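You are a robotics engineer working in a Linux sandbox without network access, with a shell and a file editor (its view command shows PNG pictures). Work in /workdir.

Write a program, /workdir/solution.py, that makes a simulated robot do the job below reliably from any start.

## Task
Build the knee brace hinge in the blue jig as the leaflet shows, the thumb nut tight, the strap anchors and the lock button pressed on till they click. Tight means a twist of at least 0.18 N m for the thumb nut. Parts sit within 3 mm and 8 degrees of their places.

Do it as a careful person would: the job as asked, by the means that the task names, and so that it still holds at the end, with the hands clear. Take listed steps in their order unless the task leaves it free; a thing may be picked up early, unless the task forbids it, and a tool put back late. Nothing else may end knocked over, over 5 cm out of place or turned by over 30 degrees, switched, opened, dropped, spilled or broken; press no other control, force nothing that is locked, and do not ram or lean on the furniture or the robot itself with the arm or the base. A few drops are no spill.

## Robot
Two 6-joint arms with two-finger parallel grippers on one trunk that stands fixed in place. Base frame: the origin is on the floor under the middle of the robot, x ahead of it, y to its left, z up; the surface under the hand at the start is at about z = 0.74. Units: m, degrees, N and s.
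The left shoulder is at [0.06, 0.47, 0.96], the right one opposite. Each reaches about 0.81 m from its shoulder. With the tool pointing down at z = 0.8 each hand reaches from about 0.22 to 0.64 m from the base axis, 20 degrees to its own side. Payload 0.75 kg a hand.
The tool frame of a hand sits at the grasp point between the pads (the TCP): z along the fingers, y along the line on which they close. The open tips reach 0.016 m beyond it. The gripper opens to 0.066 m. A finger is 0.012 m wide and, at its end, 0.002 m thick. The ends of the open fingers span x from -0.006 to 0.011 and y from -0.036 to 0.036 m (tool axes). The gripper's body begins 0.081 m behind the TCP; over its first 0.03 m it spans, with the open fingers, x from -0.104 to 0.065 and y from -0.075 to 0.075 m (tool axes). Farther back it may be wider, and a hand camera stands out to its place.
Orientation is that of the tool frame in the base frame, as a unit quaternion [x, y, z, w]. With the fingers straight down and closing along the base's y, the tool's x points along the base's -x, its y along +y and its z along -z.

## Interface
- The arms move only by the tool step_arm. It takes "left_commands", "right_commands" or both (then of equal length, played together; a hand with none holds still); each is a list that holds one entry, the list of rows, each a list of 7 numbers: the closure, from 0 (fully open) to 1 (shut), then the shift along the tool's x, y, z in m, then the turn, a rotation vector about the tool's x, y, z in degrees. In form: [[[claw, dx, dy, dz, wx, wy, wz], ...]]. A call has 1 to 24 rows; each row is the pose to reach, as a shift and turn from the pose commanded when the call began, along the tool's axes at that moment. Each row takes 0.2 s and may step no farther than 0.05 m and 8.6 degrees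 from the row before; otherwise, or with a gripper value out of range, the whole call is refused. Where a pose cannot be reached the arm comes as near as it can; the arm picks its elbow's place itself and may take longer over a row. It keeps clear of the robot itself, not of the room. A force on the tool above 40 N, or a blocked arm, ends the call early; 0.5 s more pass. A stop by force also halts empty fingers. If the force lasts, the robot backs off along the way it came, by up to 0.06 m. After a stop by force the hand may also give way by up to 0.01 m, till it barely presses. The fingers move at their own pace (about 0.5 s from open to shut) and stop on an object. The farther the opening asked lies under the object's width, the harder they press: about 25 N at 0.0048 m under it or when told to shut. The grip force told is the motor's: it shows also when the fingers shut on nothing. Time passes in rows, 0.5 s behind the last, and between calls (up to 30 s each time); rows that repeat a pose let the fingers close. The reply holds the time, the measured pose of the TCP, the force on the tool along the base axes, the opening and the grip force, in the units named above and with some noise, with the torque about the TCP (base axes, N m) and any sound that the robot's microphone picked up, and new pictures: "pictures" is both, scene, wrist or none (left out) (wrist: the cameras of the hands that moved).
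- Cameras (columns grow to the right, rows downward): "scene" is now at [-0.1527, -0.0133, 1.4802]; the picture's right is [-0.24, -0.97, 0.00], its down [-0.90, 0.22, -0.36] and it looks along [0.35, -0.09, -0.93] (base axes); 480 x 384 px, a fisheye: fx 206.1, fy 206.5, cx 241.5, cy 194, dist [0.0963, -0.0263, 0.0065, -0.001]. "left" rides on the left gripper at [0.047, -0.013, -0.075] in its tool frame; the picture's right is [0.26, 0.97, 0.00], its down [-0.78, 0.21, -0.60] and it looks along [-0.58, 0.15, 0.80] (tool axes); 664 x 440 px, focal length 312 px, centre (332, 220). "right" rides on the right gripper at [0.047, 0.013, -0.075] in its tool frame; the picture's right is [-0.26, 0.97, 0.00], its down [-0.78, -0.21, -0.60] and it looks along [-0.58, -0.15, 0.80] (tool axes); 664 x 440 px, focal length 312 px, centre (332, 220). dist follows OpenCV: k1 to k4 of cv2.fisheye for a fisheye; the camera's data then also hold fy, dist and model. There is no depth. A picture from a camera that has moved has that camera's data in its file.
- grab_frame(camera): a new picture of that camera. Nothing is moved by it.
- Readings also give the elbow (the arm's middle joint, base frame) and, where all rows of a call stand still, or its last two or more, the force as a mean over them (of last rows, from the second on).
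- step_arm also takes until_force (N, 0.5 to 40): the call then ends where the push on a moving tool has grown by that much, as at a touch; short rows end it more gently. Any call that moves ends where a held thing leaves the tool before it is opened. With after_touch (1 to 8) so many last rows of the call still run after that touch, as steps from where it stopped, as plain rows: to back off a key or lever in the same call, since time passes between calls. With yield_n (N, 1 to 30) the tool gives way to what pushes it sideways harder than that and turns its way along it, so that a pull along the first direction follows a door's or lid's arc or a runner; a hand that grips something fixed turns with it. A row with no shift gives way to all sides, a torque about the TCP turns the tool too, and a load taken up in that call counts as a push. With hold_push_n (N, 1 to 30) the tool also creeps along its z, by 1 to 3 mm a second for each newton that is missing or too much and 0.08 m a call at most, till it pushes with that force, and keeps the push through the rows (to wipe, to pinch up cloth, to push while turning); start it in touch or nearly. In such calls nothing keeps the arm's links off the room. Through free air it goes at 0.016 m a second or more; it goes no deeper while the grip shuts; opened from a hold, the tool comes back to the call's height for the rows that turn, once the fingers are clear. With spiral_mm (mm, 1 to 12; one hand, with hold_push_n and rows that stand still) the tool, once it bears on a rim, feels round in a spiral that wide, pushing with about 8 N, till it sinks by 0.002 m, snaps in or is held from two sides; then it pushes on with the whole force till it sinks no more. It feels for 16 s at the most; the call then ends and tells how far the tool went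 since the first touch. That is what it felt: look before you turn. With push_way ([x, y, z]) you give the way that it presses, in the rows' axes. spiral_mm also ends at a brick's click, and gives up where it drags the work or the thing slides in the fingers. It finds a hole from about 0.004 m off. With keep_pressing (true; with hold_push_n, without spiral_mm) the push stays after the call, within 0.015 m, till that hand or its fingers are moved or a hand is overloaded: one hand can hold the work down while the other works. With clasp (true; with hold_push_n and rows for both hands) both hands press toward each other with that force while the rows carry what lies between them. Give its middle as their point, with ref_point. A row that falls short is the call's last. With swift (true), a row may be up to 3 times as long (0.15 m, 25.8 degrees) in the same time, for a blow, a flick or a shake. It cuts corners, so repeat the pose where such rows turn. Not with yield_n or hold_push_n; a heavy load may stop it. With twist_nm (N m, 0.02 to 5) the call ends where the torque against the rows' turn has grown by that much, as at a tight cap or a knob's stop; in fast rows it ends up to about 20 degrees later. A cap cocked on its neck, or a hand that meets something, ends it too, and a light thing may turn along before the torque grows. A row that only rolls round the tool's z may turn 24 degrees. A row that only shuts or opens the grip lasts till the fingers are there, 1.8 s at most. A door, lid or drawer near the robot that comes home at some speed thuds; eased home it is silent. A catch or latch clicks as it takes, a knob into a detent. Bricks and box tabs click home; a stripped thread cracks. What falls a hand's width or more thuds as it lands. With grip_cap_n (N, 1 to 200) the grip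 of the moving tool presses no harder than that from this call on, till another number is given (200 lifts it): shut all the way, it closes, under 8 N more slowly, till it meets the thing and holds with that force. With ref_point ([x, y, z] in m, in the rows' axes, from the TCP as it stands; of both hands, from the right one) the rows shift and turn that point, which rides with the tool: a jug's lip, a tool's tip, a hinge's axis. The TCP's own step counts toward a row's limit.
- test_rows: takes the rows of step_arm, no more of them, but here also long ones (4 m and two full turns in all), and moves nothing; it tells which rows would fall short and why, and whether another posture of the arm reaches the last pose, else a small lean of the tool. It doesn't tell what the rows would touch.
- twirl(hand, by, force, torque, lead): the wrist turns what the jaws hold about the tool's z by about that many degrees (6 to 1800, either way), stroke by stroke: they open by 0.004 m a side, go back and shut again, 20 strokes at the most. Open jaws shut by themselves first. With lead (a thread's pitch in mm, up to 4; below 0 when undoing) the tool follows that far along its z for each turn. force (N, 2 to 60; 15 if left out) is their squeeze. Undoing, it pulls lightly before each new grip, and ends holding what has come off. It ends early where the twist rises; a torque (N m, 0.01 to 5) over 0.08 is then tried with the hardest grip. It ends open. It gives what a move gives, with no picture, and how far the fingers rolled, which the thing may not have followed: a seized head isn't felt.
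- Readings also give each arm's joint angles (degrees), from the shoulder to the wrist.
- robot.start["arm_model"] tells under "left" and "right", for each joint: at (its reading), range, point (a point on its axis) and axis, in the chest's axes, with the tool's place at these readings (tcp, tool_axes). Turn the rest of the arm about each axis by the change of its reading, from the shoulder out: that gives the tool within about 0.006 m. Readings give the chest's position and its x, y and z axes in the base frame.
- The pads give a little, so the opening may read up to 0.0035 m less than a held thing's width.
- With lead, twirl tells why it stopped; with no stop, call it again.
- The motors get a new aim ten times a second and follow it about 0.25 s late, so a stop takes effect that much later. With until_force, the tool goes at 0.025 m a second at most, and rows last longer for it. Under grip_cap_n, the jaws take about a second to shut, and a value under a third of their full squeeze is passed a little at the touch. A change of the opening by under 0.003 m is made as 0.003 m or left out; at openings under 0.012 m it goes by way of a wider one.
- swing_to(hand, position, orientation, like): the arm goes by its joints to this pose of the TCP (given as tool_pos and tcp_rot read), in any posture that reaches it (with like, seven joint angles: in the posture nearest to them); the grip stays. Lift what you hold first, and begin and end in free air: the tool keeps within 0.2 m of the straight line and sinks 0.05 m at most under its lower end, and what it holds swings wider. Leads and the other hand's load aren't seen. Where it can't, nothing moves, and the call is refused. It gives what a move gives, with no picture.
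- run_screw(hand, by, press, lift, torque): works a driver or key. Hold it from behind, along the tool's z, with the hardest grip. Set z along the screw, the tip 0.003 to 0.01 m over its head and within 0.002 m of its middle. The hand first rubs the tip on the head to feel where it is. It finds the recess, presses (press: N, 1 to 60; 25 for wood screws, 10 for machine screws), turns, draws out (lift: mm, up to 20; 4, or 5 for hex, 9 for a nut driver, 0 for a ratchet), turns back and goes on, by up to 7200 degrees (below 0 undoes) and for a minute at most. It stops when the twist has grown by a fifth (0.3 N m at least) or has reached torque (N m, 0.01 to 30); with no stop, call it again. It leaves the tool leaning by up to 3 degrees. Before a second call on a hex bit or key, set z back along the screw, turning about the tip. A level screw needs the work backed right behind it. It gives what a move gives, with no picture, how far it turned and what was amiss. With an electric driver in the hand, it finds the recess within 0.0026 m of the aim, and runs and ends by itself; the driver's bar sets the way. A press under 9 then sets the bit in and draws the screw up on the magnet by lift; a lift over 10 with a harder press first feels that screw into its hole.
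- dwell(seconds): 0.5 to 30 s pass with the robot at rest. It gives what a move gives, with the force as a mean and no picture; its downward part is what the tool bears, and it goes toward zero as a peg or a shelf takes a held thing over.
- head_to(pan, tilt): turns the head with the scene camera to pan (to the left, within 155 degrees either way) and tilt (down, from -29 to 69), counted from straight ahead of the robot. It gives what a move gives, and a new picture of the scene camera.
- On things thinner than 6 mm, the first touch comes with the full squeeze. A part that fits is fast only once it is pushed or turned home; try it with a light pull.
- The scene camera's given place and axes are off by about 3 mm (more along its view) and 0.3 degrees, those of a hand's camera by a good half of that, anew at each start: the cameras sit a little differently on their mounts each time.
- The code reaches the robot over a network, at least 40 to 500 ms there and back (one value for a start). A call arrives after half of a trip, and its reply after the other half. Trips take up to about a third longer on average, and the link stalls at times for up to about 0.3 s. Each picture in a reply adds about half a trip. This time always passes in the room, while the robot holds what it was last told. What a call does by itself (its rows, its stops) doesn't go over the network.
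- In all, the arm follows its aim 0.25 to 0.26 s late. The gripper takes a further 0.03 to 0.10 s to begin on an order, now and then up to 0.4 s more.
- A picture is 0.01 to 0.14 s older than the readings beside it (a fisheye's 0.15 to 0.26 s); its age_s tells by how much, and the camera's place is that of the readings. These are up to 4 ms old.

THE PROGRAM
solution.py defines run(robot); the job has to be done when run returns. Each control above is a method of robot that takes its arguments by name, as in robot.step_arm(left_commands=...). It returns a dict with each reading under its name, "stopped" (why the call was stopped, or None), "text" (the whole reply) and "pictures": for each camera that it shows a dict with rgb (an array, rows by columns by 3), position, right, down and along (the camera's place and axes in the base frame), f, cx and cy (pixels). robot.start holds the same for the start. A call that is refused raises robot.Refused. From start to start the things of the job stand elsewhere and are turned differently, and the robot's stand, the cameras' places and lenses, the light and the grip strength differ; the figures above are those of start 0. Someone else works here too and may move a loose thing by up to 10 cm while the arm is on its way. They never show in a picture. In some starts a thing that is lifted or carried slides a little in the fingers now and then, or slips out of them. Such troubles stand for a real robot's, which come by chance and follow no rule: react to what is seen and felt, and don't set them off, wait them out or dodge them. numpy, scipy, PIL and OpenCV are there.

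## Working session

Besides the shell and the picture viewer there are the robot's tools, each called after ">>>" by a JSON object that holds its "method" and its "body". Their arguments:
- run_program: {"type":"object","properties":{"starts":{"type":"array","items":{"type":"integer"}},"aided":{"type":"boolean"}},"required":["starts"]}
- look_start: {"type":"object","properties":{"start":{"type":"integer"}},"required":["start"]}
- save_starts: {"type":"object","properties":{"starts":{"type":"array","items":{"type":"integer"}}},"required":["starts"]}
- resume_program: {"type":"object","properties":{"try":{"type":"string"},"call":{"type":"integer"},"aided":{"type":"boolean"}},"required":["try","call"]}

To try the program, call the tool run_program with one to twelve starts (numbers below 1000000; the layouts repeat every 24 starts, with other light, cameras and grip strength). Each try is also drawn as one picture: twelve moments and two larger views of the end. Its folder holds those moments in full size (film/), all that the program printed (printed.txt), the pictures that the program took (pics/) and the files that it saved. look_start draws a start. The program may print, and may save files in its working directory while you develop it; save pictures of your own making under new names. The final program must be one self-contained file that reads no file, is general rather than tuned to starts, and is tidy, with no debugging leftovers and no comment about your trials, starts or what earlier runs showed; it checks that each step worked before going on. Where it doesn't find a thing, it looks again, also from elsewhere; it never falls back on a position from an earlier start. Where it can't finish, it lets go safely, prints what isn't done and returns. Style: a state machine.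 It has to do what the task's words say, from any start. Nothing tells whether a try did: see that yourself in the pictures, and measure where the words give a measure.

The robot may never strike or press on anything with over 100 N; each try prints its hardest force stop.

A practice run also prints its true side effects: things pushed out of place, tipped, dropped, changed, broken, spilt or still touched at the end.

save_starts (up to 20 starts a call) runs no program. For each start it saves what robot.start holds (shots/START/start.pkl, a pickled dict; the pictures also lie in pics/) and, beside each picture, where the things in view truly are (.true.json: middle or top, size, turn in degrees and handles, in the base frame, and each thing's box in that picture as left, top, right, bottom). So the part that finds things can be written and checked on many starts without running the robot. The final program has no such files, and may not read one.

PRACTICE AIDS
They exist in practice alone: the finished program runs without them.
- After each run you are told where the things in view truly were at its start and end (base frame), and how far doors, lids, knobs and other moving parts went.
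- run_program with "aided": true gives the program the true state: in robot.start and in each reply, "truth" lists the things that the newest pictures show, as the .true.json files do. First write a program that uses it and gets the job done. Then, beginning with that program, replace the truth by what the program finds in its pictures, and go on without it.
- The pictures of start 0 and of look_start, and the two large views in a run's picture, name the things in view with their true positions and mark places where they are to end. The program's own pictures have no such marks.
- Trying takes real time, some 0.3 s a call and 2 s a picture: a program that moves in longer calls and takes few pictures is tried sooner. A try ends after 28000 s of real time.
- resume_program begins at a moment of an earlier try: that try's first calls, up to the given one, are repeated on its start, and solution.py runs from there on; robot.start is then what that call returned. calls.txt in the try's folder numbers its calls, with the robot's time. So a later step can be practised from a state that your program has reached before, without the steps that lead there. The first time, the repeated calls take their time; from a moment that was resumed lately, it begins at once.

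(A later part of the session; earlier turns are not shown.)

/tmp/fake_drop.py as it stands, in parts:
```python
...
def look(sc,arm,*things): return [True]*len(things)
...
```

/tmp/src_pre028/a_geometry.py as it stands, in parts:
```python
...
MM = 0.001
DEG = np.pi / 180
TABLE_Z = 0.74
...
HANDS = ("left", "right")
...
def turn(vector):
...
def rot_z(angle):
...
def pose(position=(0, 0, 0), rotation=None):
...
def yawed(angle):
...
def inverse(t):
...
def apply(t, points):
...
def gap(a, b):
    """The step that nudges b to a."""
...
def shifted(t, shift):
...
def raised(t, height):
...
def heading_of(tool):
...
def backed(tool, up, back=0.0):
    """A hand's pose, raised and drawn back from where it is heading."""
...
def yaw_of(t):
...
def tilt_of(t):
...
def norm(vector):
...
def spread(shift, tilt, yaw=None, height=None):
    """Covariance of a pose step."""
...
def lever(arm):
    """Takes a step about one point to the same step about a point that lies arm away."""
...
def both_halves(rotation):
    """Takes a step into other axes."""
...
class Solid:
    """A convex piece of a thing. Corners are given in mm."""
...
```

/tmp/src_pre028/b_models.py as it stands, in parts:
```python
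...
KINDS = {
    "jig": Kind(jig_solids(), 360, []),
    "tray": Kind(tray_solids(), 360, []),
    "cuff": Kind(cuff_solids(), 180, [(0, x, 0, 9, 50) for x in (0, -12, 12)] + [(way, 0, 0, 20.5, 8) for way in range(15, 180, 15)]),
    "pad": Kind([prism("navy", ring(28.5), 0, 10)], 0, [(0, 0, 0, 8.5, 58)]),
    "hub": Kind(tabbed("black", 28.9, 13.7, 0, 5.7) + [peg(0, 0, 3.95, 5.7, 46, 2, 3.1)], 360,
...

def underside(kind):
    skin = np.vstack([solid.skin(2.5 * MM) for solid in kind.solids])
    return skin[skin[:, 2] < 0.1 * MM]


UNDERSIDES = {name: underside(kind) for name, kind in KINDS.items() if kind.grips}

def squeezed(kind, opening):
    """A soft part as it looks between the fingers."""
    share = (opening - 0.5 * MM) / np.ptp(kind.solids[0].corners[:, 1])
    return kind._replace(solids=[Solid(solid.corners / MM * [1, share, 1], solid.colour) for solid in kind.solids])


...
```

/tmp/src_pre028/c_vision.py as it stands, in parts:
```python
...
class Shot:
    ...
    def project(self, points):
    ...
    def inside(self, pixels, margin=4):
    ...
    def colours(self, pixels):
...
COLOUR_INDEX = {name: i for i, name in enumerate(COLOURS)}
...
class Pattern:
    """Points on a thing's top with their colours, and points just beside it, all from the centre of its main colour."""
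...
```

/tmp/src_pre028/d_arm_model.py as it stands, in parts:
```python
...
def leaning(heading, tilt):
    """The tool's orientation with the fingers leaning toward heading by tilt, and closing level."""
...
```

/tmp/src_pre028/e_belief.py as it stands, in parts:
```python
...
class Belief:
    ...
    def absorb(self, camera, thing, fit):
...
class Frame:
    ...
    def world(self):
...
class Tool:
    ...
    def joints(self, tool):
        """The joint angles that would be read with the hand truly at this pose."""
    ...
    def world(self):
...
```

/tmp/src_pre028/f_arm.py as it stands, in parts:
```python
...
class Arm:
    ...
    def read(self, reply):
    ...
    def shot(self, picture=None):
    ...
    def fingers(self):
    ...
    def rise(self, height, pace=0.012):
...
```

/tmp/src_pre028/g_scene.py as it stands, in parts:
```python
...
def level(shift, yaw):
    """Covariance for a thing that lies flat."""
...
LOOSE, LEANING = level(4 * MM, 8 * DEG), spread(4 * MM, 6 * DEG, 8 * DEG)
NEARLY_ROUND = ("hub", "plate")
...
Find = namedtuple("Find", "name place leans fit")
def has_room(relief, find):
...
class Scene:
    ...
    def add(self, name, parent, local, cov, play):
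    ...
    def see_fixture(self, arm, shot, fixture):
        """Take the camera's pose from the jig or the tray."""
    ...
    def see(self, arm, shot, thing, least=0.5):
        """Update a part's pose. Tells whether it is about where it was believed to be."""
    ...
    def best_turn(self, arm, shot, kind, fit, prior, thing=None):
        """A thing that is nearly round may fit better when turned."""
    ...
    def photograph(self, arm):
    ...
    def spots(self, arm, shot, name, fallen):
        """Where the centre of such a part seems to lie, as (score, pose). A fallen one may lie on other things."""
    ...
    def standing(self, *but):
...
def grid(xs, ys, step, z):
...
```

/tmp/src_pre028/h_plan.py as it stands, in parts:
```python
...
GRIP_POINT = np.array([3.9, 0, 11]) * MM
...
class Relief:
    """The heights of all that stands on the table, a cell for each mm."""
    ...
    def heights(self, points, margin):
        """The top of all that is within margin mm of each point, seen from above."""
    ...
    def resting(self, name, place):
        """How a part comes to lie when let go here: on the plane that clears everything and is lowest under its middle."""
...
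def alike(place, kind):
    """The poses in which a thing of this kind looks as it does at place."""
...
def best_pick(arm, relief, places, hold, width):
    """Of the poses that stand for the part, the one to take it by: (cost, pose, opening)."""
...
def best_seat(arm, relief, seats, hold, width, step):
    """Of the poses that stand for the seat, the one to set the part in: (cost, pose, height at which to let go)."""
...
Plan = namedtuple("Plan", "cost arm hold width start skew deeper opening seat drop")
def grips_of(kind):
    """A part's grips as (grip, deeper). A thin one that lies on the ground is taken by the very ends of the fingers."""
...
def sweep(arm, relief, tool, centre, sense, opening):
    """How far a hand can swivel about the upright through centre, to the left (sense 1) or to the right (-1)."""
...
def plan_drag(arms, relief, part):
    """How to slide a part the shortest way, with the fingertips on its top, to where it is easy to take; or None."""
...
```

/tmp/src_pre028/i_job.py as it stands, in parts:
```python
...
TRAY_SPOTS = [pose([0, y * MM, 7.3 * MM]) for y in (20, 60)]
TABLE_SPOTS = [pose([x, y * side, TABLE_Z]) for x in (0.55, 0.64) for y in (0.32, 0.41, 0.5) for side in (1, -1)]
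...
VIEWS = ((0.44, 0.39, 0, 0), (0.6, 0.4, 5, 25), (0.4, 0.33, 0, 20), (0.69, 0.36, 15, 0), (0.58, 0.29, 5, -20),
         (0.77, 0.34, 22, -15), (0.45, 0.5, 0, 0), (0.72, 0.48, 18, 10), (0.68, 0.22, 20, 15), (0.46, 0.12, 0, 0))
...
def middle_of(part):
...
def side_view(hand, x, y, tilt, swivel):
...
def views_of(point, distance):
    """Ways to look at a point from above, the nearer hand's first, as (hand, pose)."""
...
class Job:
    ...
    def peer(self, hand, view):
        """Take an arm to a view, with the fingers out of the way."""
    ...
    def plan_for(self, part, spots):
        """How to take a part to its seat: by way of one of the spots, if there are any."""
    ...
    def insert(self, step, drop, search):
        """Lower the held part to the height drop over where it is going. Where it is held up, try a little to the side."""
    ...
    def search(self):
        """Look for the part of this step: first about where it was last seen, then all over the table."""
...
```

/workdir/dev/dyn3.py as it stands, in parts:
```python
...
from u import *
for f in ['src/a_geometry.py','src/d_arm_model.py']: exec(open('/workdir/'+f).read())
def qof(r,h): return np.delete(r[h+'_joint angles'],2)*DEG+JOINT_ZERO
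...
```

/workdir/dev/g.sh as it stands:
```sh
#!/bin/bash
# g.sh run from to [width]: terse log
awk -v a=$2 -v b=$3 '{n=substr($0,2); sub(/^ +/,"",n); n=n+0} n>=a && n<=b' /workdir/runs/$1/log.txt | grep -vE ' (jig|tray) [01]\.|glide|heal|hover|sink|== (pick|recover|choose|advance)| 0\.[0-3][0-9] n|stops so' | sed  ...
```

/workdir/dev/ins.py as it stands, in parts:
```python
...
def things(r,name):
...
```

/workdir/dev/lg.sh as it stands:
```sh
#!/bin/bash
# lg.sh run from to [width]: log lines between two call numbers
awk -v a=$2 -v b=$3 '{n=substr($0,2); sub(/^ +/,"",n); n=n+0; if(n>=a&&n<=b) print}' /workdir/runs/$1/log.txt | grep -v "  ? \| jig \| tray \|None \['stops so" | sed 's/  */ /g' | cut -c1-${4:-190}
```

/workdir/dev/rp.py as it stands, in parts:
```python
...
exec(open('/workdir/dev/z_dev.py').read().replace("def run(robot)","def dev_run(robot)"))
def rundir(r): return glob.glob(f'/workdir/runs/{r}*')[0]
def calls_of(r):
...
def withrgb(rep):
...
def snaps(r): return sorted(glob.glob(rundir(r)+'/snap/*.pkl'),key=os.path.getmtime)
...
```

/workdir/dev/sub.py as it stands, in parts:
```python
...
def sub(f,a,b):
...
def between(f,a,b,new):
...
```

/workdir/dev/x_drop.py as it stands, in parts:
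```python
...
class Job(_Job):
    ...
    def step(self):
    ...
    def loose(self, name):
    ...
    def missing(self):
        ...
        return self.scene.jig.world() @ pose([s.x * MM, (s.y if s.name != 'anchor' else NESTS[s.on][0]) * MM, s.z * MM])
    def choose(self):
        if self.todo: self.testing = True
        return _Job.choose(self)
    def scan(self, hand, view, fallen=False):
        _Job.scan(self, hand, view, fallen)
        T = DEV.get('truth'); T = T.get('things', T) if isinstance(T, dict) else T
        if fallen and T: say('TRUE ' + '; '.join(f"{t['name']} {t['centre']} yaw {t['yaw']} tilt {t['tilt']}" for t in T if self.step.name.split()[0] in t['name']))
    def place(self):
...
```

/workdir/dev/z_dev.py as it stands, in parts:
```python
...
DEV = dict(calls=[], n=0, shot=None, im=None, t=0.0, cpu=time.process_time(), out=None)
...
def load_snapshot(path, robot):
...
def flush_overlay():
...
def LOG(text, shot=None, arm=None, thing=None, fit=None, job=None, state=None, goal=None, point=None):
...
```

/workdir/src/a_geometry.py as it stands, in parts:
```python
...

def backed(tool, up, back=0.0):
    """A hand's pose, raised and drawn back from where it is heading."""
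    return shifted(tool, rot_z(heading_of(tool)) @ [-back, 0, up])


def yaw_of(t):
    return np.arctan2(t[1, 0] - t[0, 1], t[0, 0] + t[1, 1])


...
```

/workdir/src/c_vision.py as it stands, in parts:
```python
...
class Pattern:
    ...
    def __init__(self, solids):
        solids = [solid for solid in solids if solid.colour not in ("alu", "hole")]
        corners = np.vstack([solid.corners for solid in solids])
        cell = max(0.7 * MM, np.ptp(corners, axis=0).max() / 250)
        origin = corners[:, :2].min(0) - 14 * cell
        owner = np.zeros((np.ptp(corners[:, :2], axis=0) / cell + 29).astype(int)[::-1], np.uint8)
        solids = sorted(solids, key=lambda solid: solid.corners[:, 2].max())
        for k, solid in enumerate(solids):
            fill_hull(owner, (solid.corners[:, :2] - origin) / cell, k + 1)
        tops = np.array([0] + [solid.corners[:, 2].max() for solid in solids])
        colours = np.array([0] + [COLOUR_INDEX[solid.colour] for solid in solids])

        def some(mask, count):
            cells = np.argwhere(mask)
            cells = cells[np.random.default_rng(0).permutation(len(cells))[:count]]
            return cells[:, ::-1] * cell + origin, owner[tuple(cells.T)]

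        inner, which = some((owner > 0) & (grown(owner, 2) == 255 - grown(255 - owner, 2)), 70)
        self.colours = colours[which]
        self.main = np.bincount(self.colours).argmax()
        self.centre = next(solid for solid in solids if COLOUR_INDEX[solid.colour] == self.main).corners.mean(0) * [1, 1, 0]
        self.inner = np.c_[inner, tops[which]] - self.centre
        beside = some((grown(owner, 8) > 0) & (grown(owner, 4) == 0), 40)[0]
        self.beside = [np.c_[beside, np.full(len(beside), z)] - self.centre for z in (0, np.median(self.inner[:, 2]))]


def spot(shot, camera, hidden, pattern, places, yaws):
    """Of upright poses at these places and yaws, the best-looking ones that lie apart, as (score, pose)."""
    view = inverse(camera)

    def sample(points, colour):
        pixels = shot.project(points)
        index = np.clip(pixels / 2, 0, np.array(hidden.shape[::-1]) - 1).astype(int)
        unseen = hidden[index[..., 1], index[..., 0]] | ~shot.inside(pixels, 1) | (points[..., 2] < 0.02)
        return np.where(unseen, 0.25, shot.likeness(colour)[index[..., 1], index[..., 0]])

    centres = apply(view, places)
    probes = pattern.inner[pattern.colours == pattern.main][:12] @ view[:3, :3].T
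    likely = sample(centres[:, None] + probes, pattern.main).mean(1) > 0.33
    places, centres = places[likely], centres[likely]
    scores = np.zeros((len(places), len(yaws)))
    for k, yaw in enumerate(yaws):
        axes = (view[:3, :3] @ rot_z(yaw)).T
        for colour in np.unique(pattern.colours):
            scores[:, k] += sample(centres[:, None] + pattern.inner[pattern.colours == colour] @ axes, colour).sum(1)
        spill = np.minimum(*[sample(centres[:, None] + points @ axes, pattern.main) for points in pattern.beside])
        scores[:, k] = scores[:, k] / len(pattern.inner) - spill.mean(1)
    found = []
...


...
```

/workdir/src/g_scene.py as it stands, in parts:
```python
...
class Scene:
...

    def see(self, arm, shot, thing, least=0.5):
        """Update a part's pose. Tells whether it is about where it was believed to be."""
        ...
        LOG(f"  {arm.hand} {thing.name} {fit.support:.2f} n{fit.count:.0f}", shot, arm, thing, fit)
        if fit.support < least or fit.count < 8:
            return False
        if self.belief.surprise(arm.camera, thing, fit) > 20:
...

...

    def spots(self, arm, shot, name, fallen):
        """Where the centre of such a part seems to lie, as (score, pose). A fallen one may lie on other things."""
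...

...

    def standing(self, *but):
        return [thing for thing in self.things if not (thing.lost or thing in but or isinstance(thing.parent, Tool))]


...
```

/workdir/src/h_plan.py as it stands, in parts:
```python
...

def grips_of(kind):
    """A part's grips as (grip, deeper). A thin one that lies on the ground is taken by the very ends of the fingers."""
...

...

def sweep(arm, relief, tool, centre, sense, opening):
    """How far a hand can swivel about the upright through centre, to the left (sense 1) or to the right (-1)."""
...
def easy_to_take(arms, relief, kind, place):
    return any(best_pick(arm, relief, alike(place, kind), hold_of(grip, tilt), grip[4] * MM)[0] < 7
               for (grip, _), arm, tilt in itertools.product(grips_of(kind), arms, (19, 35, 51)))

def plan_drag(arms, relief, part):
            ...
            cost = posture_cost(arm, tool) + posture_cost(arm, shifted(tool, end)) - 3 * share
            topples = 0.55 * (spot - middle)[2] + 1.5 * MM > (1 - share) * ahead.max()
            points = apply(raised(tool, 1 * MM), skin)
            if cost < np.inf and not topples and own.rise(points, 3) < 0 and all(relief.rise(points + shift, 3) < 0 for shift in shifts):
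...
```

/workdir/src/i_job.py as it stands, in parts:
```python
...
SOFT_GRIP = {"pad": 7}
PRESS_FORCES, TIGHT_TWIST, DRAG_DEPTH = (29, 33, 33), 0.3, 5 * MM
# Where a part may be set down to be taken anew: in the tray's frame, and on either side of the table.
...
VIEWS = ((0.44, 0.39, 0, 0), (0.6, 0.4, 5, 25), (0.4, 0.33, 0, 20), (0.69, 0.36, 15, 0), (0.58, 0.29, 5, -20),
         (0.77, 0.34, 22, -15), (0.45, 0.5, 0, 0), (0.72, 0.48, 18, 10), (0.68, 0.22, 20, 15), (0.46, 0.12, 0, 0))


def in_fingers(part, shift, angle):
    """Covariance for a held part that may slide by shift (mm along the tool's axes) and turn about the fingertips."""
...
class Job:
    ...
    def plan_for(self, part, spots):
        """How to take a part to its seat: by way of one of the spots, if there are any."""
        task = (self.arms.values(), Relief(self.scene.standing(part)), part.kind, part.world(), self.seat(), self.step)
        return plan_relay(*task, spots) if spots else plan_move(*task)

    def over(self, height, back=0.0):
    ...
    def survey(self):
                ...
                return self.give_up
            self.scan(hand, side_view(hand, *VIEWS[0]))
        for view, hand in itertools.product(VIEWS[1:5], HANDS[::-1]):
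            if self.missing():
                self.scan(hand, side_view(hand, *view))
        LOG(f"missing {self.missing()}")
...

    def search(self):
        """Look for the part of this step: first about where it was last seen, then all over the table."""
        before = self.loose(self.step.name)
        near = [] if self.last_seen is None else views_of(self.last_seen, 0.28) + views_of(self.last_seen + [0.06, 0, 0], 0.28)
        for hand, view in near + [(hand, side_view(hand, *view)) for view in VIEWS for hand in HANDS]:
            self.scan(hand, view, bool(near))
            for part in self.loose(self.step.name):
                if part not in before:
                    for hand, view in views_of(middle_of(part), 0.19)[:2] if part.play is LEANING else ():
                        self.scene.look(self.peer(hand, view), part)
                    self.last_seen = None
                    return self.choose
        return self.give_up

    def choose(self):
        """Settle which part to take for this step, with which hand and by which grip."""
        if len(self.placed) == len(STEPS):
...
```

View /tmp/a.png

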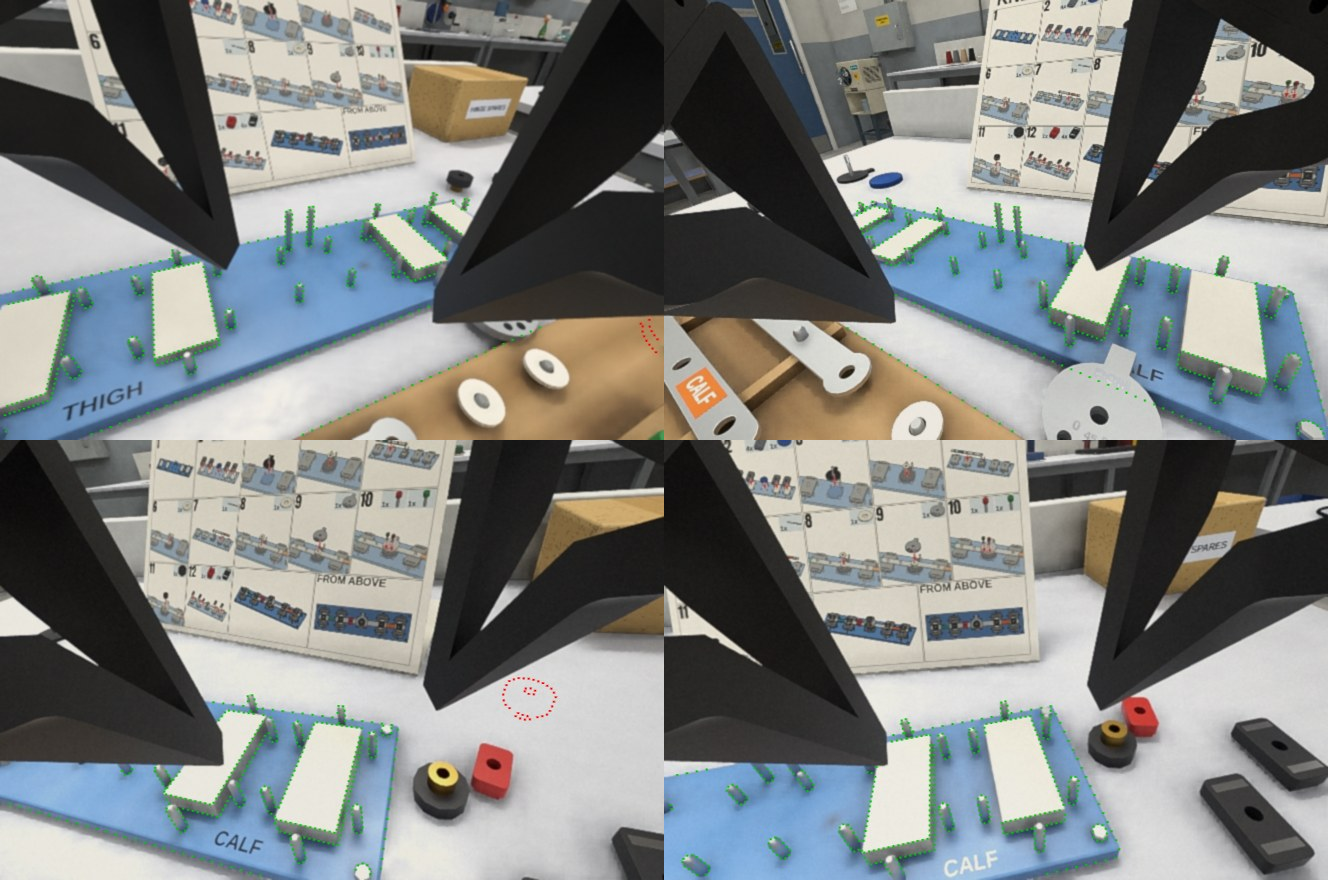

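```bash
cd /workdir; dev/lg.sh 028_start0 29 92 150 | grep -E 'TRUE|drag|sink|\+ |thigh bar 0' | sed 's/d \[[^]]*\] s [0-9]* *//; s/ cpu.*//' | head -32; echo; dev/g.sh 028_start17 100 150 | grep -E 'drag|plan|\+|opening'; python3 - <<'EOF'
import re,glob
rows=[]
for f in glob.glob('/workdir/runs/028*/log.txt')+glob.glob('/tmp/rp_027*/log.txt'):
    L=open(f).read().split('\n')
    for i,l in enumerate(L):
        m=re.search(r'\+ ([a-z ]+) \[([^\]]*)\]',l)
        if m:
            p=[float(v) for v in m.group(2).split()]
            c=[(float(q.group(3)),int(q.group(4))) for k in L[max(0,i-60):i] if k[:5]==l[:5] and (q:=re.search(r'\? ([a-z ]+) \[([^\]]*)\].*support (\S+) n(\d+)',k)) and q.group(1)==m.group(1) and abs(float(q.group(2).split()[0])-p[0])<.004 and abs(float(q.group(2).split()[1])-p[1])<.004]
            if c: rows.append((max(c),m.group(1),f.split('/')[-2],l[:5]))
rows.sort(); print(len(rows))
for r in rows[:22]: print(r)
EOF
```

```text
[ 29 53.8] left thigh bar 0.00 n0 | seen [448.9 42.7 757.9] true [0.511, 0.138] foot 0.74 yaw -92.0 tilt 0
[ 29 53.8] + thigh bar [0.507 0.034 0.74 ] -2 leans False 0 | seen [507.4 33.7 739.2] true [0.511, 0.138] foot 0.74
[ 29 53.8] TRUE long thigh bar [0.511, 0.138, 0.746] yaw -92.0 tilt 0
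[ 29 53.8] == drag step 0
[ 29 53.8] drag left [ -4. -83. 0.] cost -1.9 tilt 31
[ 31 71.9] left thigh bar 0.66 n25 | seen [506.9 33.4 739.7] true [0.511, 0.138] foot 0.74 yaw -92.0 tilt 0
[ 37 78.7] sink 1.5: miss [1.6 0.7 1.5] [-0.1 -0.7 -0.1] F [-2. -1. 2.] open 0.0
[ 38 79.5] sink 1.5: miss [2. 1. 1.5] [-0.1 -0.8 -0.2] F [-2. -1. 2.] open 0.0
[ 39 83.2] dragged: miss [6. 2.1 1.4] [ 0.2 -1.7 -0.2] F [0. 0. 1.] open 0.0
[ 43 91.1] left thigh bar 0.02 n4 | seen [450.1 42.8 757.9] true [0.51, 0.055] foot 0.74 yaw -92.0 tilt 0
[ 43 91.1] left thigh bar 0.97 n64 | seen [506.5 -49. 739.8] true [0.51, 0.055] foot 0.74 yaw -92.0 tilt 0
[ 43 91.1] TRUE long thigh bar [0.51, 0.055, 0.746] yaw -92.0 tilt 0
[ 43 91.1] == drag step 0
[ 43 91.1] drag left [-15. 1. 0.] cost -2.2 tilt 15
[ 45 108.8] left thigh bar 0.88 n124 | seen [505.8 -49.2 739.9] true [0.51, 0.055] foot 0.74 yaw -92.0 tilt 0
[ 49 114.0] sink 1.1: miss [0.3 0.2 1.1] [ 0. -0.1 -0.2] F [-5. -0. 3.] open 0.0
[ 50 114.8] sink 1.1: miss [1.7 0.3 0.8] [-0. -0.3 -0.2] F [-4. 1. 2.] open 0.0
[ 51 116.7] dragged: miss [ 2.5 0.8 -3.6] [-0.1 -0.3 -0. ] F [ 5. 0. -1.] open 0.0
[ 54 121.1] left thigh bar 0.03 n5 | seen [447.6 43.1 757.9] true [0.51, 0.054] foot 0.74 yaw -92.0 tilt 0
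[ 54 121.1] left thigh bar 0.97 n63 | seen [506.1 -50.1 739.8] true [0.51, 0.054] foot 0.74 yaw -92.0 tilt 0
[ 54 121.1] TRUE long thigh bar [0.51, 0.054, 0.746] yaw -92.0 tilt 0
[ 54 121.1] == drag step 0
[ 54 121.1] drag left [-15. 1. 0.] cost -2.2 tilt 15
[ 56 138.9] left thigh bar 0.89 n125 | seen [504.4 -50.4 739.9] true [0.51, 0.054] foot 0.74 yaw -92.0 tilt 0
[ 61 145.0] sink 1.9: miss [ 1. -0. 1.1] [-0.4 -0.1 -0.4] F [-3. -0. 2.] open 0.0
[ 62 145.8] sink 1.1: miss [1.2 0. 1.1] [-0.4 -0.1 -0.4] F [-4. 1. 3.] open 0.0
[ 63 146.6] sink 1.1: miss [ 1.3 -0. 1.1] [-0.4 -0.1 -0.4] F [-6. 0. 3.] open 0.0
[ 64 148.4] dragged: miss [ 2.7 -0.5 -3.6] [-0.5 -0.3 -0.3] F [ 5. -1. -1.] open 0.0
[ 67 152.9] left thigh bar 0.05 n7 | seen [463.2 44.3 757.9] true [0.51, 0.054] foot 0.74 yaw -92.0 tilt 0
[ 67 152.9] left thigh bar 0.97 n63 | seen [504.4 -50.9 739.8] true [0.51, 0.054] foot 0.74 yaw -92.0 tilt 0
[ 67 152.9] TRUE long thigh bar [0.51, 0.054, 0.746] yaw -92.0 tilt 0
[ 67 152.9] == drag step 0

110 opening 49.1 of 50
123 plan pad left cost 8.5 tilt 47 drop 0.0 relay False width 58 skew 0
132 opening 52.4 of 58
307
((0.61, 81), 'thigh bar', '028_start8', '[ 95 ')
((0.63, 11), 'plate', '028_start6', '[143 ')
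((0.64, 17), 'washer', '028_start4', '[134 ')
((0.65, 11), 'thigh bar', '028_start6', '[ 33 ')
((0.65, 27), 'button', '028_start3', '[302 ')
((0.67, 14), 'nut', '028_start10', '[205 ')
((0.68, 12), 'anchor', '028_start1', '[344 ')
((0.73, 122), 'thigh bar', '028_start11', '[112 ')
((0.75, 21), 'pad', '028_start4', '[243 ')
((0.81, 22), 'green pin', '028_start11', '[312 ')
((0.84, 41), 'hub', '028_start2', '[ 79 ')
((0.86, 12), 'washer', '028_start6', '[ 90 ')
((0.86, 109), 'cuff', '028_start3', '[ 34 ')
((0.86, 115), 'thigh bar', '028_start2', '[125 ')
((0.87, 13), 'washer', '028_start10', '[ 37 ')
((0.88, 23), 'button', '028_start8', '[  7 ')
((0.89, 17), 'washer', '028_start0', '[165 ')
((0.89, 34), 'hub', '028_start1', '[ 11 ')
((0.89, 34), 'hub', 'rp_027_start11', '[ 11 ')
((0.89, 37), 'hub', '028_start3', '[205 ')
((0.89, 41), 'hub', 'rp_027_start14', '[ 15 ')
((0.89, 77), 'cuff', '028_start14', '[ 21 ')
```

```bash
cd /workdir; cat dev/sub.py; python3 - <<'EOF'
import sys; sys.path.insert(0,'/workdir/dev')
from sub import *
EOF
grep -n 'UNDERSIDES\|PATTERNS\|LEANING\|\.leans' src/*.py | cut -c1-140; sed -n 36,52p src/c_vision.py; sed -n 205,246p src/c_vision.py
```

```text
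def _p(f): return '/workdir/src/'+f+('' if f.endswith('.py') else '.py')
def sub(f,a,b):
    s=open(_p(f)).read(); assert s.count(a)>=1,(f,a); open(_p(f),'w').write(s.replace(a,b))
def between(f,a,b,new):
    s=open(_p(f)).read(); i=s.index(a); j=s.index(b,i) if b else len(s); open(_p(f),'w').write(s[:i]+new+s[j:])
src/b_models.py:131:UNDERSIDES = {name: underside(kind) for name, kind in KINDS.items() if kind.grips}
src/g_scene.py:10:LOOSE, LEANING = level(4 * MM, 8 * DEG), spread(4 * MM, 6 * DEG, 8 * DEG)
src/g_scene.py:12:PATTERNS = {name: Pattern(kind.solids) for name, kind in KINDS.items() if kind.grips}
src/g_scene.py:17:    return relief.buried(find.name, find.place, 5 * MM if find.leans else 2 * MM) < 0.12
src/g_scene.py:129:        return spot(shot, camera, self.hidden(arm, shot), PATTERNS[name], places, yaws * DEG)
src/g_scene.py:133:        kind, offset, camera, relief = KINDS[name], PATTERNS[name].centre, arm.camera.world(), Relief(self.standing())
src/g_scene.py:136:        uneven = np.ptp(relief.heights(apply(place, UNDERSIDES[name]), 3)) > MM
src/g_scene.py:138:            prior = axes @ (spread(5 * MM, 0.7 * DEG, 8 * DEG, 1.5 * MM) + leans * LEANING) @ axes.T
src/g_scene.py:147:        return max(finds, key=lambda find: find.fit.count * (find.fit.support - 0.1 * find.leans), default=None)
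src/g_scene.py:173:                thing = self.add(find.name, None, find.place, level(0.02, 10 * DEG) + find.leans * LEANING, LEANING if fi
src/g_scene.py:175:                LOG(f"  + {find.name} {thing.world()[:3, 3].round(3)} {yaw_of(thing.world()) / DEG:.0f} leans {find.leans
src/h_plan.py:39:        under = apply(place, UNDERSIDES[name])
src/h_plan.py:44:        under = apply(place, UNDERSIDES[name])
src/h_plan.py:199:    under = apply(start, UNDERSIDES[part.name])
src/i_job.py:26:    return apply(part.world(), UNDERSIDES[part.name].mean(0))
src/i_job.py:311:                    for hand, view in views_of(middle_of(part), 0.19)[:2] if part.play is LEANING else ():
        return cv2.remap(self.image, pixels.astype(np.float32), None, cv2.INTER_LINEAR, borderMode=cv2.BORDER_REPLICATE)

    def likeness(self, colour):
        """For every second pixel, how well it has this colour (0 to 1) rather than that of the table or the tray."""
        if colour not in self.likenesses:
            offs = {c: self.image[::2, ::2] - COLOUR_MEAN[c] for c in (colour, COLOUR_INDEX["table"], COLOUR_INDEX["wood"])}
            far = {c: (off @ COLOUR_WEIGHT[c] * off).sum(-1) for c, off in offs.items()}
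            self.likenesses[colour] = (far[colour] <= np.min(list(far.values()), 0) + 1) / (1 + np.square(far[colour] / 10))
        return self.likenesses[colour]

    def slope_at(self, pixels):
        if self.slopes is None:
            soft = cv2.GaussianBlur(self.image, (0, 0), 1.5)
            self.slopes = np.dstack([cv2.Sobel(soft, -1, 1, 0, scale=0.5), cv2.Sobel(soft, -1, 0, 1, scale=0.5)])
        index = np.clip(np.rint(pixels).astype(int), 0, self.size - 1)
        return self.slopes[index[..., 1], index[..., 0]]

def fit_thing(shot, solids, start, prior, others, carried=()):
    """Lay a thing's edges on the picture, from the pose start with covariance prior. Carried things move with it."""
    place, stiffness = start, np.linalg.inv(prior)
    edges, reach = None, None
    for stage, narrowing in enumerate((None, 1.0, 0.8, 0.55, 0.35, 0.2)):
        if stage in (0, 4) or norm(gap(place, sketched)[:3]) > 0.002 or norm(gap(place, sketched)[3:]) > 0.03:
            sketched = place
            edges = Sketch(shot, [(solids, place)] + [(s, place @ p) for s, p in carried] + others).edges()
        if len(edges.point) < 10:
            return Fit(place, np.zeros((6, 6)), np.zeros(6), 0.0, 0.0)
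        points = apply(place, edges.point)
        pixels = shot.project(points)
        slopes = pixel_slopes(shot, points) @ lever(-place[:3, 3])
        if stage == 0:
            mean = slopes.mean(0)
            doubt = mean @ prior @ mean.T
            reach = min(11.0, 3 * np.sqrt(np.einsum("ndi,ij,ndj->", slopes, prior, slopes) / len(pixels) / 2))
            if np.trace(doubt) > 8:
                shift = best_shift(shot, edges, pixels, min(70, 2.2 * np.sqrt(np.trace(doubt))))
                place = nudge(place, prior @ mean.T @ np.linalg.solve(doubt + np.eye(2), shift))
                off_mean = slopes - mean
                reach = min(reach, 4 + 2.5 * np.sqrt(np.einsum("ndi,ij,ndj->", off_mean, prior, off_mean) / len(pixels) / 2))
            continue
        now = max(2.5, reach * narrowing)
        offset, quality = find_edges(shot, edges, pixels, now)
        per_mm = shot.f * MM / points[:, 2]
        clear = COLOUR_CLEAR[edges.inner, edges.outer]
        noise = np.hypot(0.25 * now, 0.2 * per_mm)
        weights = quality * clear / (noise ** 2 + offset ** 2)
        rows = np.c_[np.einsum("nd,ndk->nk", edges.normal, slopes), np.hypot(0.25, 0.1 * per_mm)]
        weight, pull = rows.T @ (rows * weights[:, None]), rows.T @ (weights * offset)
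        swelling = weight[:6, 6] / (weight[6, 6] + 1)
        weight, pull = weight[:6, :6] - np.outer(swelling, weight[6, :6]), pull[:6] - swelling * pull[6]
        step = np.linalg.solve(weight + stiffness, pull + stiffness @ gap(start, place))
        place, pull = nudge(place, step), pull - weight @ step
    good = clear @ ((quality > 0.25) & (np.abs(offset - rows[:, :6] @ step) < 0.9 + 0.25 * per_mm))
    size = np.ptp(edges.point, axis=0).max() + 0.005
    softer = np.linalg.inv(np.eye(6) + weight @ spread(0.1 * MM, 0.15 * MM / size))
    return Fit(place, softer @ weight, softer @ pull, good / (clear.sum() + 2), good)


# ---------------------------------------------------------------- finding things
```

```bash
cd /workdir; python3 - <<'EOF'
import sys; sys.path.insert(0,'/workdir/dev')
from sub import *
between('b_models','def underside(kind):','def squeezed','''# How else than upright a part comes to lie when it falls: degrees tipped about its x, after being spun about its z.
FALLEN = {"green pin": [(83, 0)], "red pin": [(83, 0)], "nut": [(90, 15), (180, 0)], "button": [(90, 0)], "anchor": [(90, 0)]}


''')
sub('b_models','''}


# How else''','''}
# How else''')
sub('c_vision','''        self.main = np.bincount(self.colours).argmax()
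''','''        self.main = np.bincount(self.colours[self.colours != COLOUR_INDEX["steel"]]).argmax()
''')
sub('c_vision','''def spot(shot, camera, hidden, pattern, places, yaws):
    """Of upright poses at these places and yaws, the best-looking ones that lie apart, as (score, pose)."""
''','''class Lie:
    """A way in which a part rests on level ground. place is the part's pose as seen from its pattern."""

    def __init__(self, name, tipped, spun):
        kind, turned = KINDS[name], pose(rotation=turn([tipped * DEG, 0, 0]) @ rot_z(spun * DEG))
        skin = np.vstack([solid.skin(2.5 * MM) for solid in kind.solids])
        turned = raised(turned, -apply(turned, skin)[:, 2].min())
        self.name, self.tipped = name, tipped
        self.pattern = Pattern([Solid(apply(turned, solid.corners) / MM, solid.colour) for solid in kind.solids])
        self.place = shifted(turned, -self.pattern.centre)
        self.underside = skin[apply(turned, skin)[:, 2] < (2.5 if tipped else 0.1) * MM]
        self.yaws = (np.arange(-84, 85, 12) if "bar" in name else np.arange(0, 360 if tipped % 180 else kind.period or 1, 12)) * DEG


LIES = {name: [Lie(name, *angles) for angles in [(0, 0), *FALLEN.get(name, ())]] for name, kind in KINDS.items() if kind.grips}


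def underside(name, place):
    """Points all over the side on which a part at this pose rests."""
    return apply(place, max(LIES[name], key=lambda lie: lie.place[2, :3] @ place[2, :3]).underside)


def spot(shot, camera, hidden, pattern, places, yaws):
    """Of level poses at these places and yaws, the best-looking ones that lie apart, as (score, pose)."""
''')
sub('g_scene','''PATTERNS = {name: Pattern(kind.solids) for name, kind in KINDS.items() if kind.grips}
''','')
sub('g_scene','''    def see(self, arm, shot, thing, least=0.5):''','''    def see(self, arm, shot, thing, least=0.5, farthest=np.inf):''')
sub('g_scene','''        if fit.support < least or fit.count < 8:
''','''        if fit.support < least or fit.count < 8 or norm(gap(fit.place, place)[:3]) > farthest:
''')
between('g_scene','    def spots(self','    def standing(self','''    def spots(self, arm, shot, lie, fallen):
        """Where a part seems to lie in this way, as (score, pose of its pattern). A fallen one may lie on other things."""
        camera, places = arm.camera.world(), grid((0.3, 0.9), (-0.64, 0.64), 0.004, TABLE_Z)
        places[:, 2] = Relief(self.standing()).heights(places, 0)
        seen = apply(inverse(camera), places)
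        taken = Relief([thing for thing in self.standing() if thing.name == lie.name or not fallen]).heights(places, 5) > TABLE_Z + MM
        places = places[shot.inside(shot.project(seen)) & (seen[:, 2] > 0.03) & (np.linalg.norm(seen, axis=1) < 0.5) & ~taken]
        return spot(shot, camera, self.hidden(arm, shot), lie.pattern, places, lie.yaws)

    def make_out(self, arm, shot, lie, centre, fallen):
        """How a part lies about this centre, flat or leaning on something; or None."""
        name, kind, camera, relief = lie.name, KINDS[lie.name], arm.camera.world(), Relief(self.standing())
        view, place, finds = inverse(camera), centre @ lie.place, []
        axes = both_halves(view[:3, :3]) @ lever((place - centre)[:3, 3])
        uneven = np.ptp(relief.heights(underside(name, place), 3)) > MM
        for leans in (False, True) if fallen and uneven else (False,):
            prior = axes @ (spread(5 * MM, 0.7 * DEG, 8 * DEG, 1.5 * MM) + leans * LEANING) @ axes.T
            fit = self.fit(arm, shot, kind.solids, view @ (relief.resting(name, place) if leans else place), prior)
            if name in NEARLY_ROUND and fit.support > 0.5:
                fit = self.best_turn(arm, shot, kind, fit, prior)
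            seen = camera @ fit.place @ inverse(lie.place)
            find = Find(name, (seen if leans else pose([*seen[:2, 3], centre[2, 3]], rot_z(yaw_of(seen)))) @ lie.place, leans, fit)
            LOG(f"  ? {name} {lie.tipped} {find.place[:3, 3].round(3)} yaw {yaw_of(seen) / DEG:.0f} leans {leans} support {fit.support:.2f} n{fit.count:.0f} room {has_room(relief, find)}" if fit.support > 0.5 else None)
            if fit.support > (0.6 if fit.count > 40 else 0.72) and has_room(relief, find):
                finds.append(find)
        return max(finds, key=lambda find: find.fit.count * (find.fit.support - 0.1 * find.leans), default=None)

    def discover(self, arm, shot, names, fallen):
        """Parts of these names that lie in plain view, best first."""
        hidden, finds = self.hidden(arm, shot), []
        for lie in [lie for name in sorted(names) for lie in LIES[name] if fallen or not lie.tipped]:
            for score, centre in self.spots(arm, shot, lie, fallen):
                if find := self.make_out(arm, shot, lie, centre, fallen):
                    outline = shot.project(apply(find.fit.place, np.vstack([solid.corners for solid in KINDS[lie.name].solids])))
                    cells = np.clip(outline / 2, 0, np.array(hidden.shape[::-1]) - 1).astype(int)
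                    plain = np.mean(shot.inside(outline) & ~hidden[cells[:, 1], cells[:, 0]])
                    LOG(f"    score {score:.2f} plain {plain:.2f}")
                    if plain > (0.8 if find.fit.support < 0.9 else 0.4 if fallen and find.fit.count > 45 else 0.7):
                        finds.append((find.fit.support + 0.3 * score, find))
        return [find for _, find in sorted(finds, key=lambda entry: -entry[0])]

    def take_stock(self, arm, shot, wanted, fallen=False):
        """Add to the known things those of the wanted names (a list, with repeats) that this shot shows."""
        wanted = list(wanted)
        for thing in self.things:
            if thing.lost and thing.name in wanted and self.see(arm, shot, thing, 0.72, 8 * MM):
                thing.lost = False
                wanted.remove(thing.name)
        for find in self.discover(arm, shot, set(wanted), fallen):
            if find.name in wanted and has_room(Relief(self.standing()), find):
                wanted.remove(find.name)
                thing = self.add(find.name, None, find.place, level(0.02, 10 * DEG) + find.leans * LEANING, LEANING if find.leans else LOOSE)
                self.belief.absorb(arm.camera, thing, find.fit)
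                LOG(f"  + {find.name} {thing.world()[:3, 3].round(3)} {yaw_of(thing.world()) / DEG:.0f} leans {find.leans} {tilt_of(thing.world()) / DEG:.0f}", shot, arm, thing, find.fit)

''')
sub('h_plan','apply(place, UNDERSIDES[name])','underside(name, place)')
sub('h_plan','apply(start, UNDERSIDES[part.name])','underside(part.name, start)')
sub('i_job','apply(part.world(), UNDERSIDES[part.name].mean(0))','underside(part.name, part.world()).mean(0)')
EOF
sed -n 118,130p src/b_models.py
```

```text
    "green pin": Kind(pin_solids("green"), 0, [(0, 0, 0, 31.5, 12)]),
    "red pin": Kind(pin_solids("red"), 0, [(0, 0, 0, 31.5, 12)]),
    "nut": Kind(nut_solids(), 30, [(15, 0, 0, 19, 35)]),
    "button": Kind(button_solids(), 180, [(0, 0, 0, 11.5, 22), (90, 0, 0, 11.5, 34)]),
    "anchor": Kind(anchor_solids(), 180, [(0, 0, 0, 11.5, 28), (90, 0, 0, 11.5, 52)]),
}
# How else than upright a part comes to lie when it falls: degrees tipped about its x, after being spun about its z.
FALLEN = {"green pin": [(83, 0)], "red pin": [(83, 0)], "nut": [(90, 15), (180, 0)], "button": [(90, 0)], "anchor": [(90, 0)]}


def squeezed(kind, opening):
    """A soft part as it looks between the fingers."""
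    share = (opening - 0.5 * MM) / np.ptp(kind.solids[0].corners[:, 1])
```

```bash
cd /workdir; python3 - <<'EOF'
import sys; sys.path.insert(0,'/workdir/dev')
from sub import *
between('a_geometry','def backed(','def yaw_of','''def backed(tool, up, back=0.0):
    """A hand's pose, raised and drawn back from where it is heading; the other way if it leans over backward."""
    return shifted(tool, rot_z(heading_of(tool)) @ [back if tool[2, 0] > 0.25 else -back, 0, up])


''')
between('h_plan','def grips_of(','def sweep(','''def grips_of(kind, tipped):
    """The grips on a part that lies tipped by so many degrees, as (grip, shallower, deeper).

    One that is thin, or that lies on its side or on its head, is taken by the very ends of the fingers.
    """
    if tipped > 45:
        return [(grip, shallower * MM, 0.0) for grip in kind.grips for shallower in (2, 4)]
    ends = [((way, x, y, 7.6, width), 0.0, 2.5 * MM) for way, x, y, z, width in kind.grips if z < 7.6]
    return [(grip, 0.0, 0.0) for grip in kind.grips] + ends


def hold_of(grip, tilt, shallower):
    return pose(np.array(grip[1:4]) * MM, leaning(grip[0] * DEG, tilt * DEG)) @ pose(-GRIP_POINT - [0, 0, shallower])


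def plan_move(arms, relief, kind, start, seat, step, skews=(0,)):
    """The best way for one of these arms to take a part from start to the seat of a step; or None."""
    best, least, tipped = None, np.inf, tilt_of(start) / DEG
    starts, seats = alike(start, kind), alike(seat, kind)
    for (grip, shallower, deeper), arm, tilt, skew in itertools.product(grips_of(kind, tipped), arms, range(7, 56, 4), skews):
        hold, width = hold_of(grip, tilt + 180 * (tipped > 135), shallower), grip[4]
        cost = max(tilt, 15) / 12 + norm(np.subtract(grip, kind.grips[0])[1:]) / 18 + abs(skew) / 3 + 20 * bool(deeper) + shallower / MM
        if cost >= least or skew and (tipped > 10 or any(grip[1:3])):
            continue
        seat_cost, seat, drop = best_seat(arm, relief, seats, hold, width * MM, step)
        if cost + seat_cost < least:
            pick_cost, start, opening = best_pick(arm, relief, starts, yawed(skew * DEG) @ hold, (width + abs(skew) / 2) * MM)
            if cost + seat_cost + pick_cost < least:
                least = cost + seat_cost + pick_cost
                best = Plan(least, arm, hold, width * MM, start, skew * DEG, deeper, opening, seat, drop)
    return best


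def plan_relay(arms, relief, part, seat, step, spots):
    """The first half of the best way by one of these spots, where the part is set down and taken anew; or None.

    A part that stands on its head is left there on its side.
    """
    best, kind, start = (np.inf, None), part.kind, part.world()
    lie = LIES[part.name][1 if tilt_of(start) > 135 * DEG else 0]
    outline = np.vstack([solid.skin(5 * MM) for solid in kind.solids])
    for spot, angle in itertools.product(spots, range(0, 360 if lie.tipped else kind.period or 1, 15)):
        spot = spot @ yawed(angle * DEG) @ lie.place
        second = relief.rise(apply(spot, outline), 6) < 1 * MM and plan_move(arms, relief, kind, spot, seat, step)
        first = second and second.cost < best[0] and plan_move(arms, relief, kind, start, spot, step._replace(gate=0, fall=3), (0, -10, 10, -20, 20))
        if first and first.cost + second.cost < best[0]:
            best = (first.cost + second.cost, first)
    return best[1]


''')
sub('h_plan','''    return any(best_pick(arm, relief, alike(place, kind), hold_of(grip, tilt), grip[4] * MM)[0] < 7
               for (grip, _), arm, tilt in itertools.product(grips_of(kind), arms, (19, 35, 51)))''',
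'''    return any(best_pick(arm, relief, alike(place, kind), hold_of(grip, tilt, shallower), grip[4] * MM)[0] < 7
               for (grip, shallower, _), arm, tilt in itertools.product(grips_of(kind, tilt_of(place) / DEG), arms, (19, 35, 51)))''')
sub('h_plan','''            topples = 0.55 * (spot - middle)[2] + 1.5 * MM > (1 - share) * ahead.max()
''','''            topples = max(0.55 * (spot - middle)[2] + 1.5 * MM, 9 * MM * bool(share)) > (1 - share) * ahead.max()
''')
sub('i_job','''        task = (self.arms.values(), Relief(self.scene.standing(part)), part.kind, part.world(), self.seat(), self.step)
        return plan_relay(*task, spots) if spots else plan_move(*task)
''','''        arms, relief = self.arms.values(), Relief(self.scene.standing(part))
        if spots:
            return plan_relay(arms, relief, part, self.seat(), self.step, spots)
        return plan_move(arms, relief, part.kind, part.world(), self.seat(), self.step)
''')
sub('i_job','(29, 33, 33), 0.3, 5 * MM','(29, 33, 33), 0.3, 7 * MM')
sub('i_job','''         (0.77, 0.34, 22, -15), (0.45, 0.5, 0, 0), (0.72, 0.48, 18, 10), (0.68, 0.22, 20, 15), (0.46, 0.12, 0, 0))
''','''         (0.77, 0.34, 22, -15), (0.45, 0.5, 0, 0), (0.72, 0.48, 18, 10), (0.68, 0.22, 20, 15), (0.46, 0.12, 0, 0))
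# Where to look for a part, from where it was last seen.
AROUND = ((0, 0, 0), (-0.05, 0.06, 0), (-0.05, -0.06, 0), (0.06, 0.03, 0), (0.06, -0.03, 0))
''')
sub('i_job','''    def scan(self, hand, view, fallen=False):
        arm = self.peer(hand, view)
        self.scene.take_stock(arm, self.scene.photograph(arm), self.missing(), fallen)
''','''    def scan(self, hand, view, wanted, fallen=False):
        arm = self.peer(hand, view)
        self.scene.take_stock(arm, self.scene.photograph(arm), wanted, fallen)
''')
sub('i_job','self.scan(hand, side_view(hand, *VIEWS[0]))','self.scan(hand, side_view(hand, *VIEWS[0]), self.missing())')
sub('i_job','self.scan(hand, side_view(hand, *view))','self.scan(hand, side_view(hand, *view), self.missing())')
between('i_job','    def search(self):','    def choose(self):','''    def search(self):
        """Look for a part for this step: first about where one was last seen, then all over the table."""
        before, fallen = self.loose(self.step.name), self.last_seen is not None
        near = [view for shift in AROUND if fallen for view in views_of(self.last_seen + shift, 0.28)]
        for hand, view in near + [(hand, side_view(hand, *view)) for view in VIEWS for hand in HANDS]:
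            self.scan(hand, view, [self.step.name], fallen)
            for part in self.loose(self.step.name):
                if part not in before:
                    askew = part.play is LEANING or tilt_of(part.world()) > 45 * DEG
                    for hand, view in views_of(middle_of(part), 0.19)[:2 * askew]:
                        self.scene.look(self.peer(hand, view), part)
                    self.last_seen = None
                    return self.choose
        return self.give_up

''')
sub('i_job','[:2 * askew]','[:2] if askew else ()')
EOF
sed -i 's/def scan(self, hand, view, fallen=False):/def scan(self, hand, view, wanted, fallen=False):/; s/_Job.scan(self, hand, view, fallen)/_Job.scan(self, hand, view, wanted, fallen)/' dev/x_drop.py
cat > /tmp/v2.py <<'EOF'
"""v2.py run:snapprefix:lastcall ... replay the pictures of a search with the present finder"""
exec(open('/workdir/dev/rp.py').read().split("if __name__")[0])
exec(open('/workdir/dev/x_drop.py').read())
def load(r,snap,rob=None):
    f=[f for f in snaps(r) if os.path.basename(f).startswith(snap)][0]
    job,state,n=load_snapshot(f,rob); return job,state,n
def research(r,snap,last,verbose=True):
    out='/tmp/rp'; os.makedirs(out,exist_ok=True); os.chdir(out); DEV.update(out=None,calls=[])
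    job,state,n0=load(r,snap); C=[c for c in calls_of(r) if n0<c[0]<=last]; sc=job.scene; name=job.step.name; before=job.loose(name); part=None
    for n,nm,kw,rep in C:
        DEV['n']=n
        if nm=='step_arm': job.arms['left' if 'left_commands' in kw else 'right'].read(rep)
        if nm=='grab_frame':
            arm=job.arms[kw['camera']]; shot=arm.shot(withrgb(rep)['pictures'][arm.hand]); DEV['truth']=rep.get('truth')
            shot.anchored=any([sc.see_fixture(arm,shot,f) for f in (sc.jig,sc.tray)])
            if part is None:
                t0=time.time(); sc.take_stock(arm,shot,[name],True); new=[p for p in job.loose(name) if p not in before]
                if new: part=new[0]; left=3
            else:
                sc.see(arm,shot,part); left-=1
                if not left: break
    flush_overlay()
    if verbose: os.system("grep -vE ' (jig|tray) [01]\\.| 0\\.[0-3][0-9] n' /tmp/rp/log.txt | sed 's/  */ /g; s/d \\[[^]]*\\] s [0-9]* *//' | tail -%d | cut -c1-150"%int(os.environ.get('N',7)))
    return job,part
def try_plan(job,part):
    t0=time.time()
    for spots in ([], [job.scene.tray.world() @ s for s in TRAY_SPOTS], TABLE_SPOTS):
        if p:=job.plan_for(part,spots):
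            T=p.start@p.hold; print(f'   PLAN relay {len(spots)} {p.arm.hand} cost {p.cost:.1f} q',(p.arm.tool.joints(T)/DEG).round(),'seat q',(p.arm.tool.joints(p.seat@p.hold)/DEG).round(),f'open {p.opening/MM:.0f} lean {np.arcsin(-T[2,0])/DEG:.0f} -> {np.arcsin(-(p.seat@p.hold)[2,0])/DEG:.0f} {time.time()-t0:.0f}s'); return p
    d=plan_drag(job.arms.values(),Relief(job.scene.standing(part)),part); print('   NO PLAN; drag',d and (d.arm.hand,(d.shift/MM).round()),f'{time.time()-t0:.0f}s')
if __name__=='__main__':
    for a in sys.argv[1:]:
        r,snap,last=a.split(':'); print('=====',a,flush=True); job,part=research('028_start'+r+'/'*0 if r!='1' else '028_start1',snap+'_search',int(last))
        if part: try_plan(job,part)
        sys.stdout.flush()
EOF
sed -i "s|def rundir(r): return glob.glob(f'/workdir/runs/{r}\*')\[0\]|def rundir(r): return sorted(glob.glob(f'/workdir/runs/{r}*'),key=len)[0]|" dev/rp.py
for s in 0 1 2 3 4 5 6 8 10 11; do echo -n "$s: "; ls runs/028_start$s/snap | grep search | cut -d_ -f1 | tr '\n' ' '; echo; done
```

```text
0: 027 040 052 065 077 089 124 160 192 253 296 
1: 030 080 119 158 236 298 339 347 
2: 028 077 120 318 
3: 026 078 201 208 264 291 306 
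4: 022 050 092 128 193 206 238 414 
5: 029 079 150 226 
6: 031 033 087 131 169 224 
8: 031 039 045 051 057 063 069 087 098 137 176 201 256 278 309 
10: 035 083 119 167 223 283 
11: 030 070 104 129 148 189 269 307 
```

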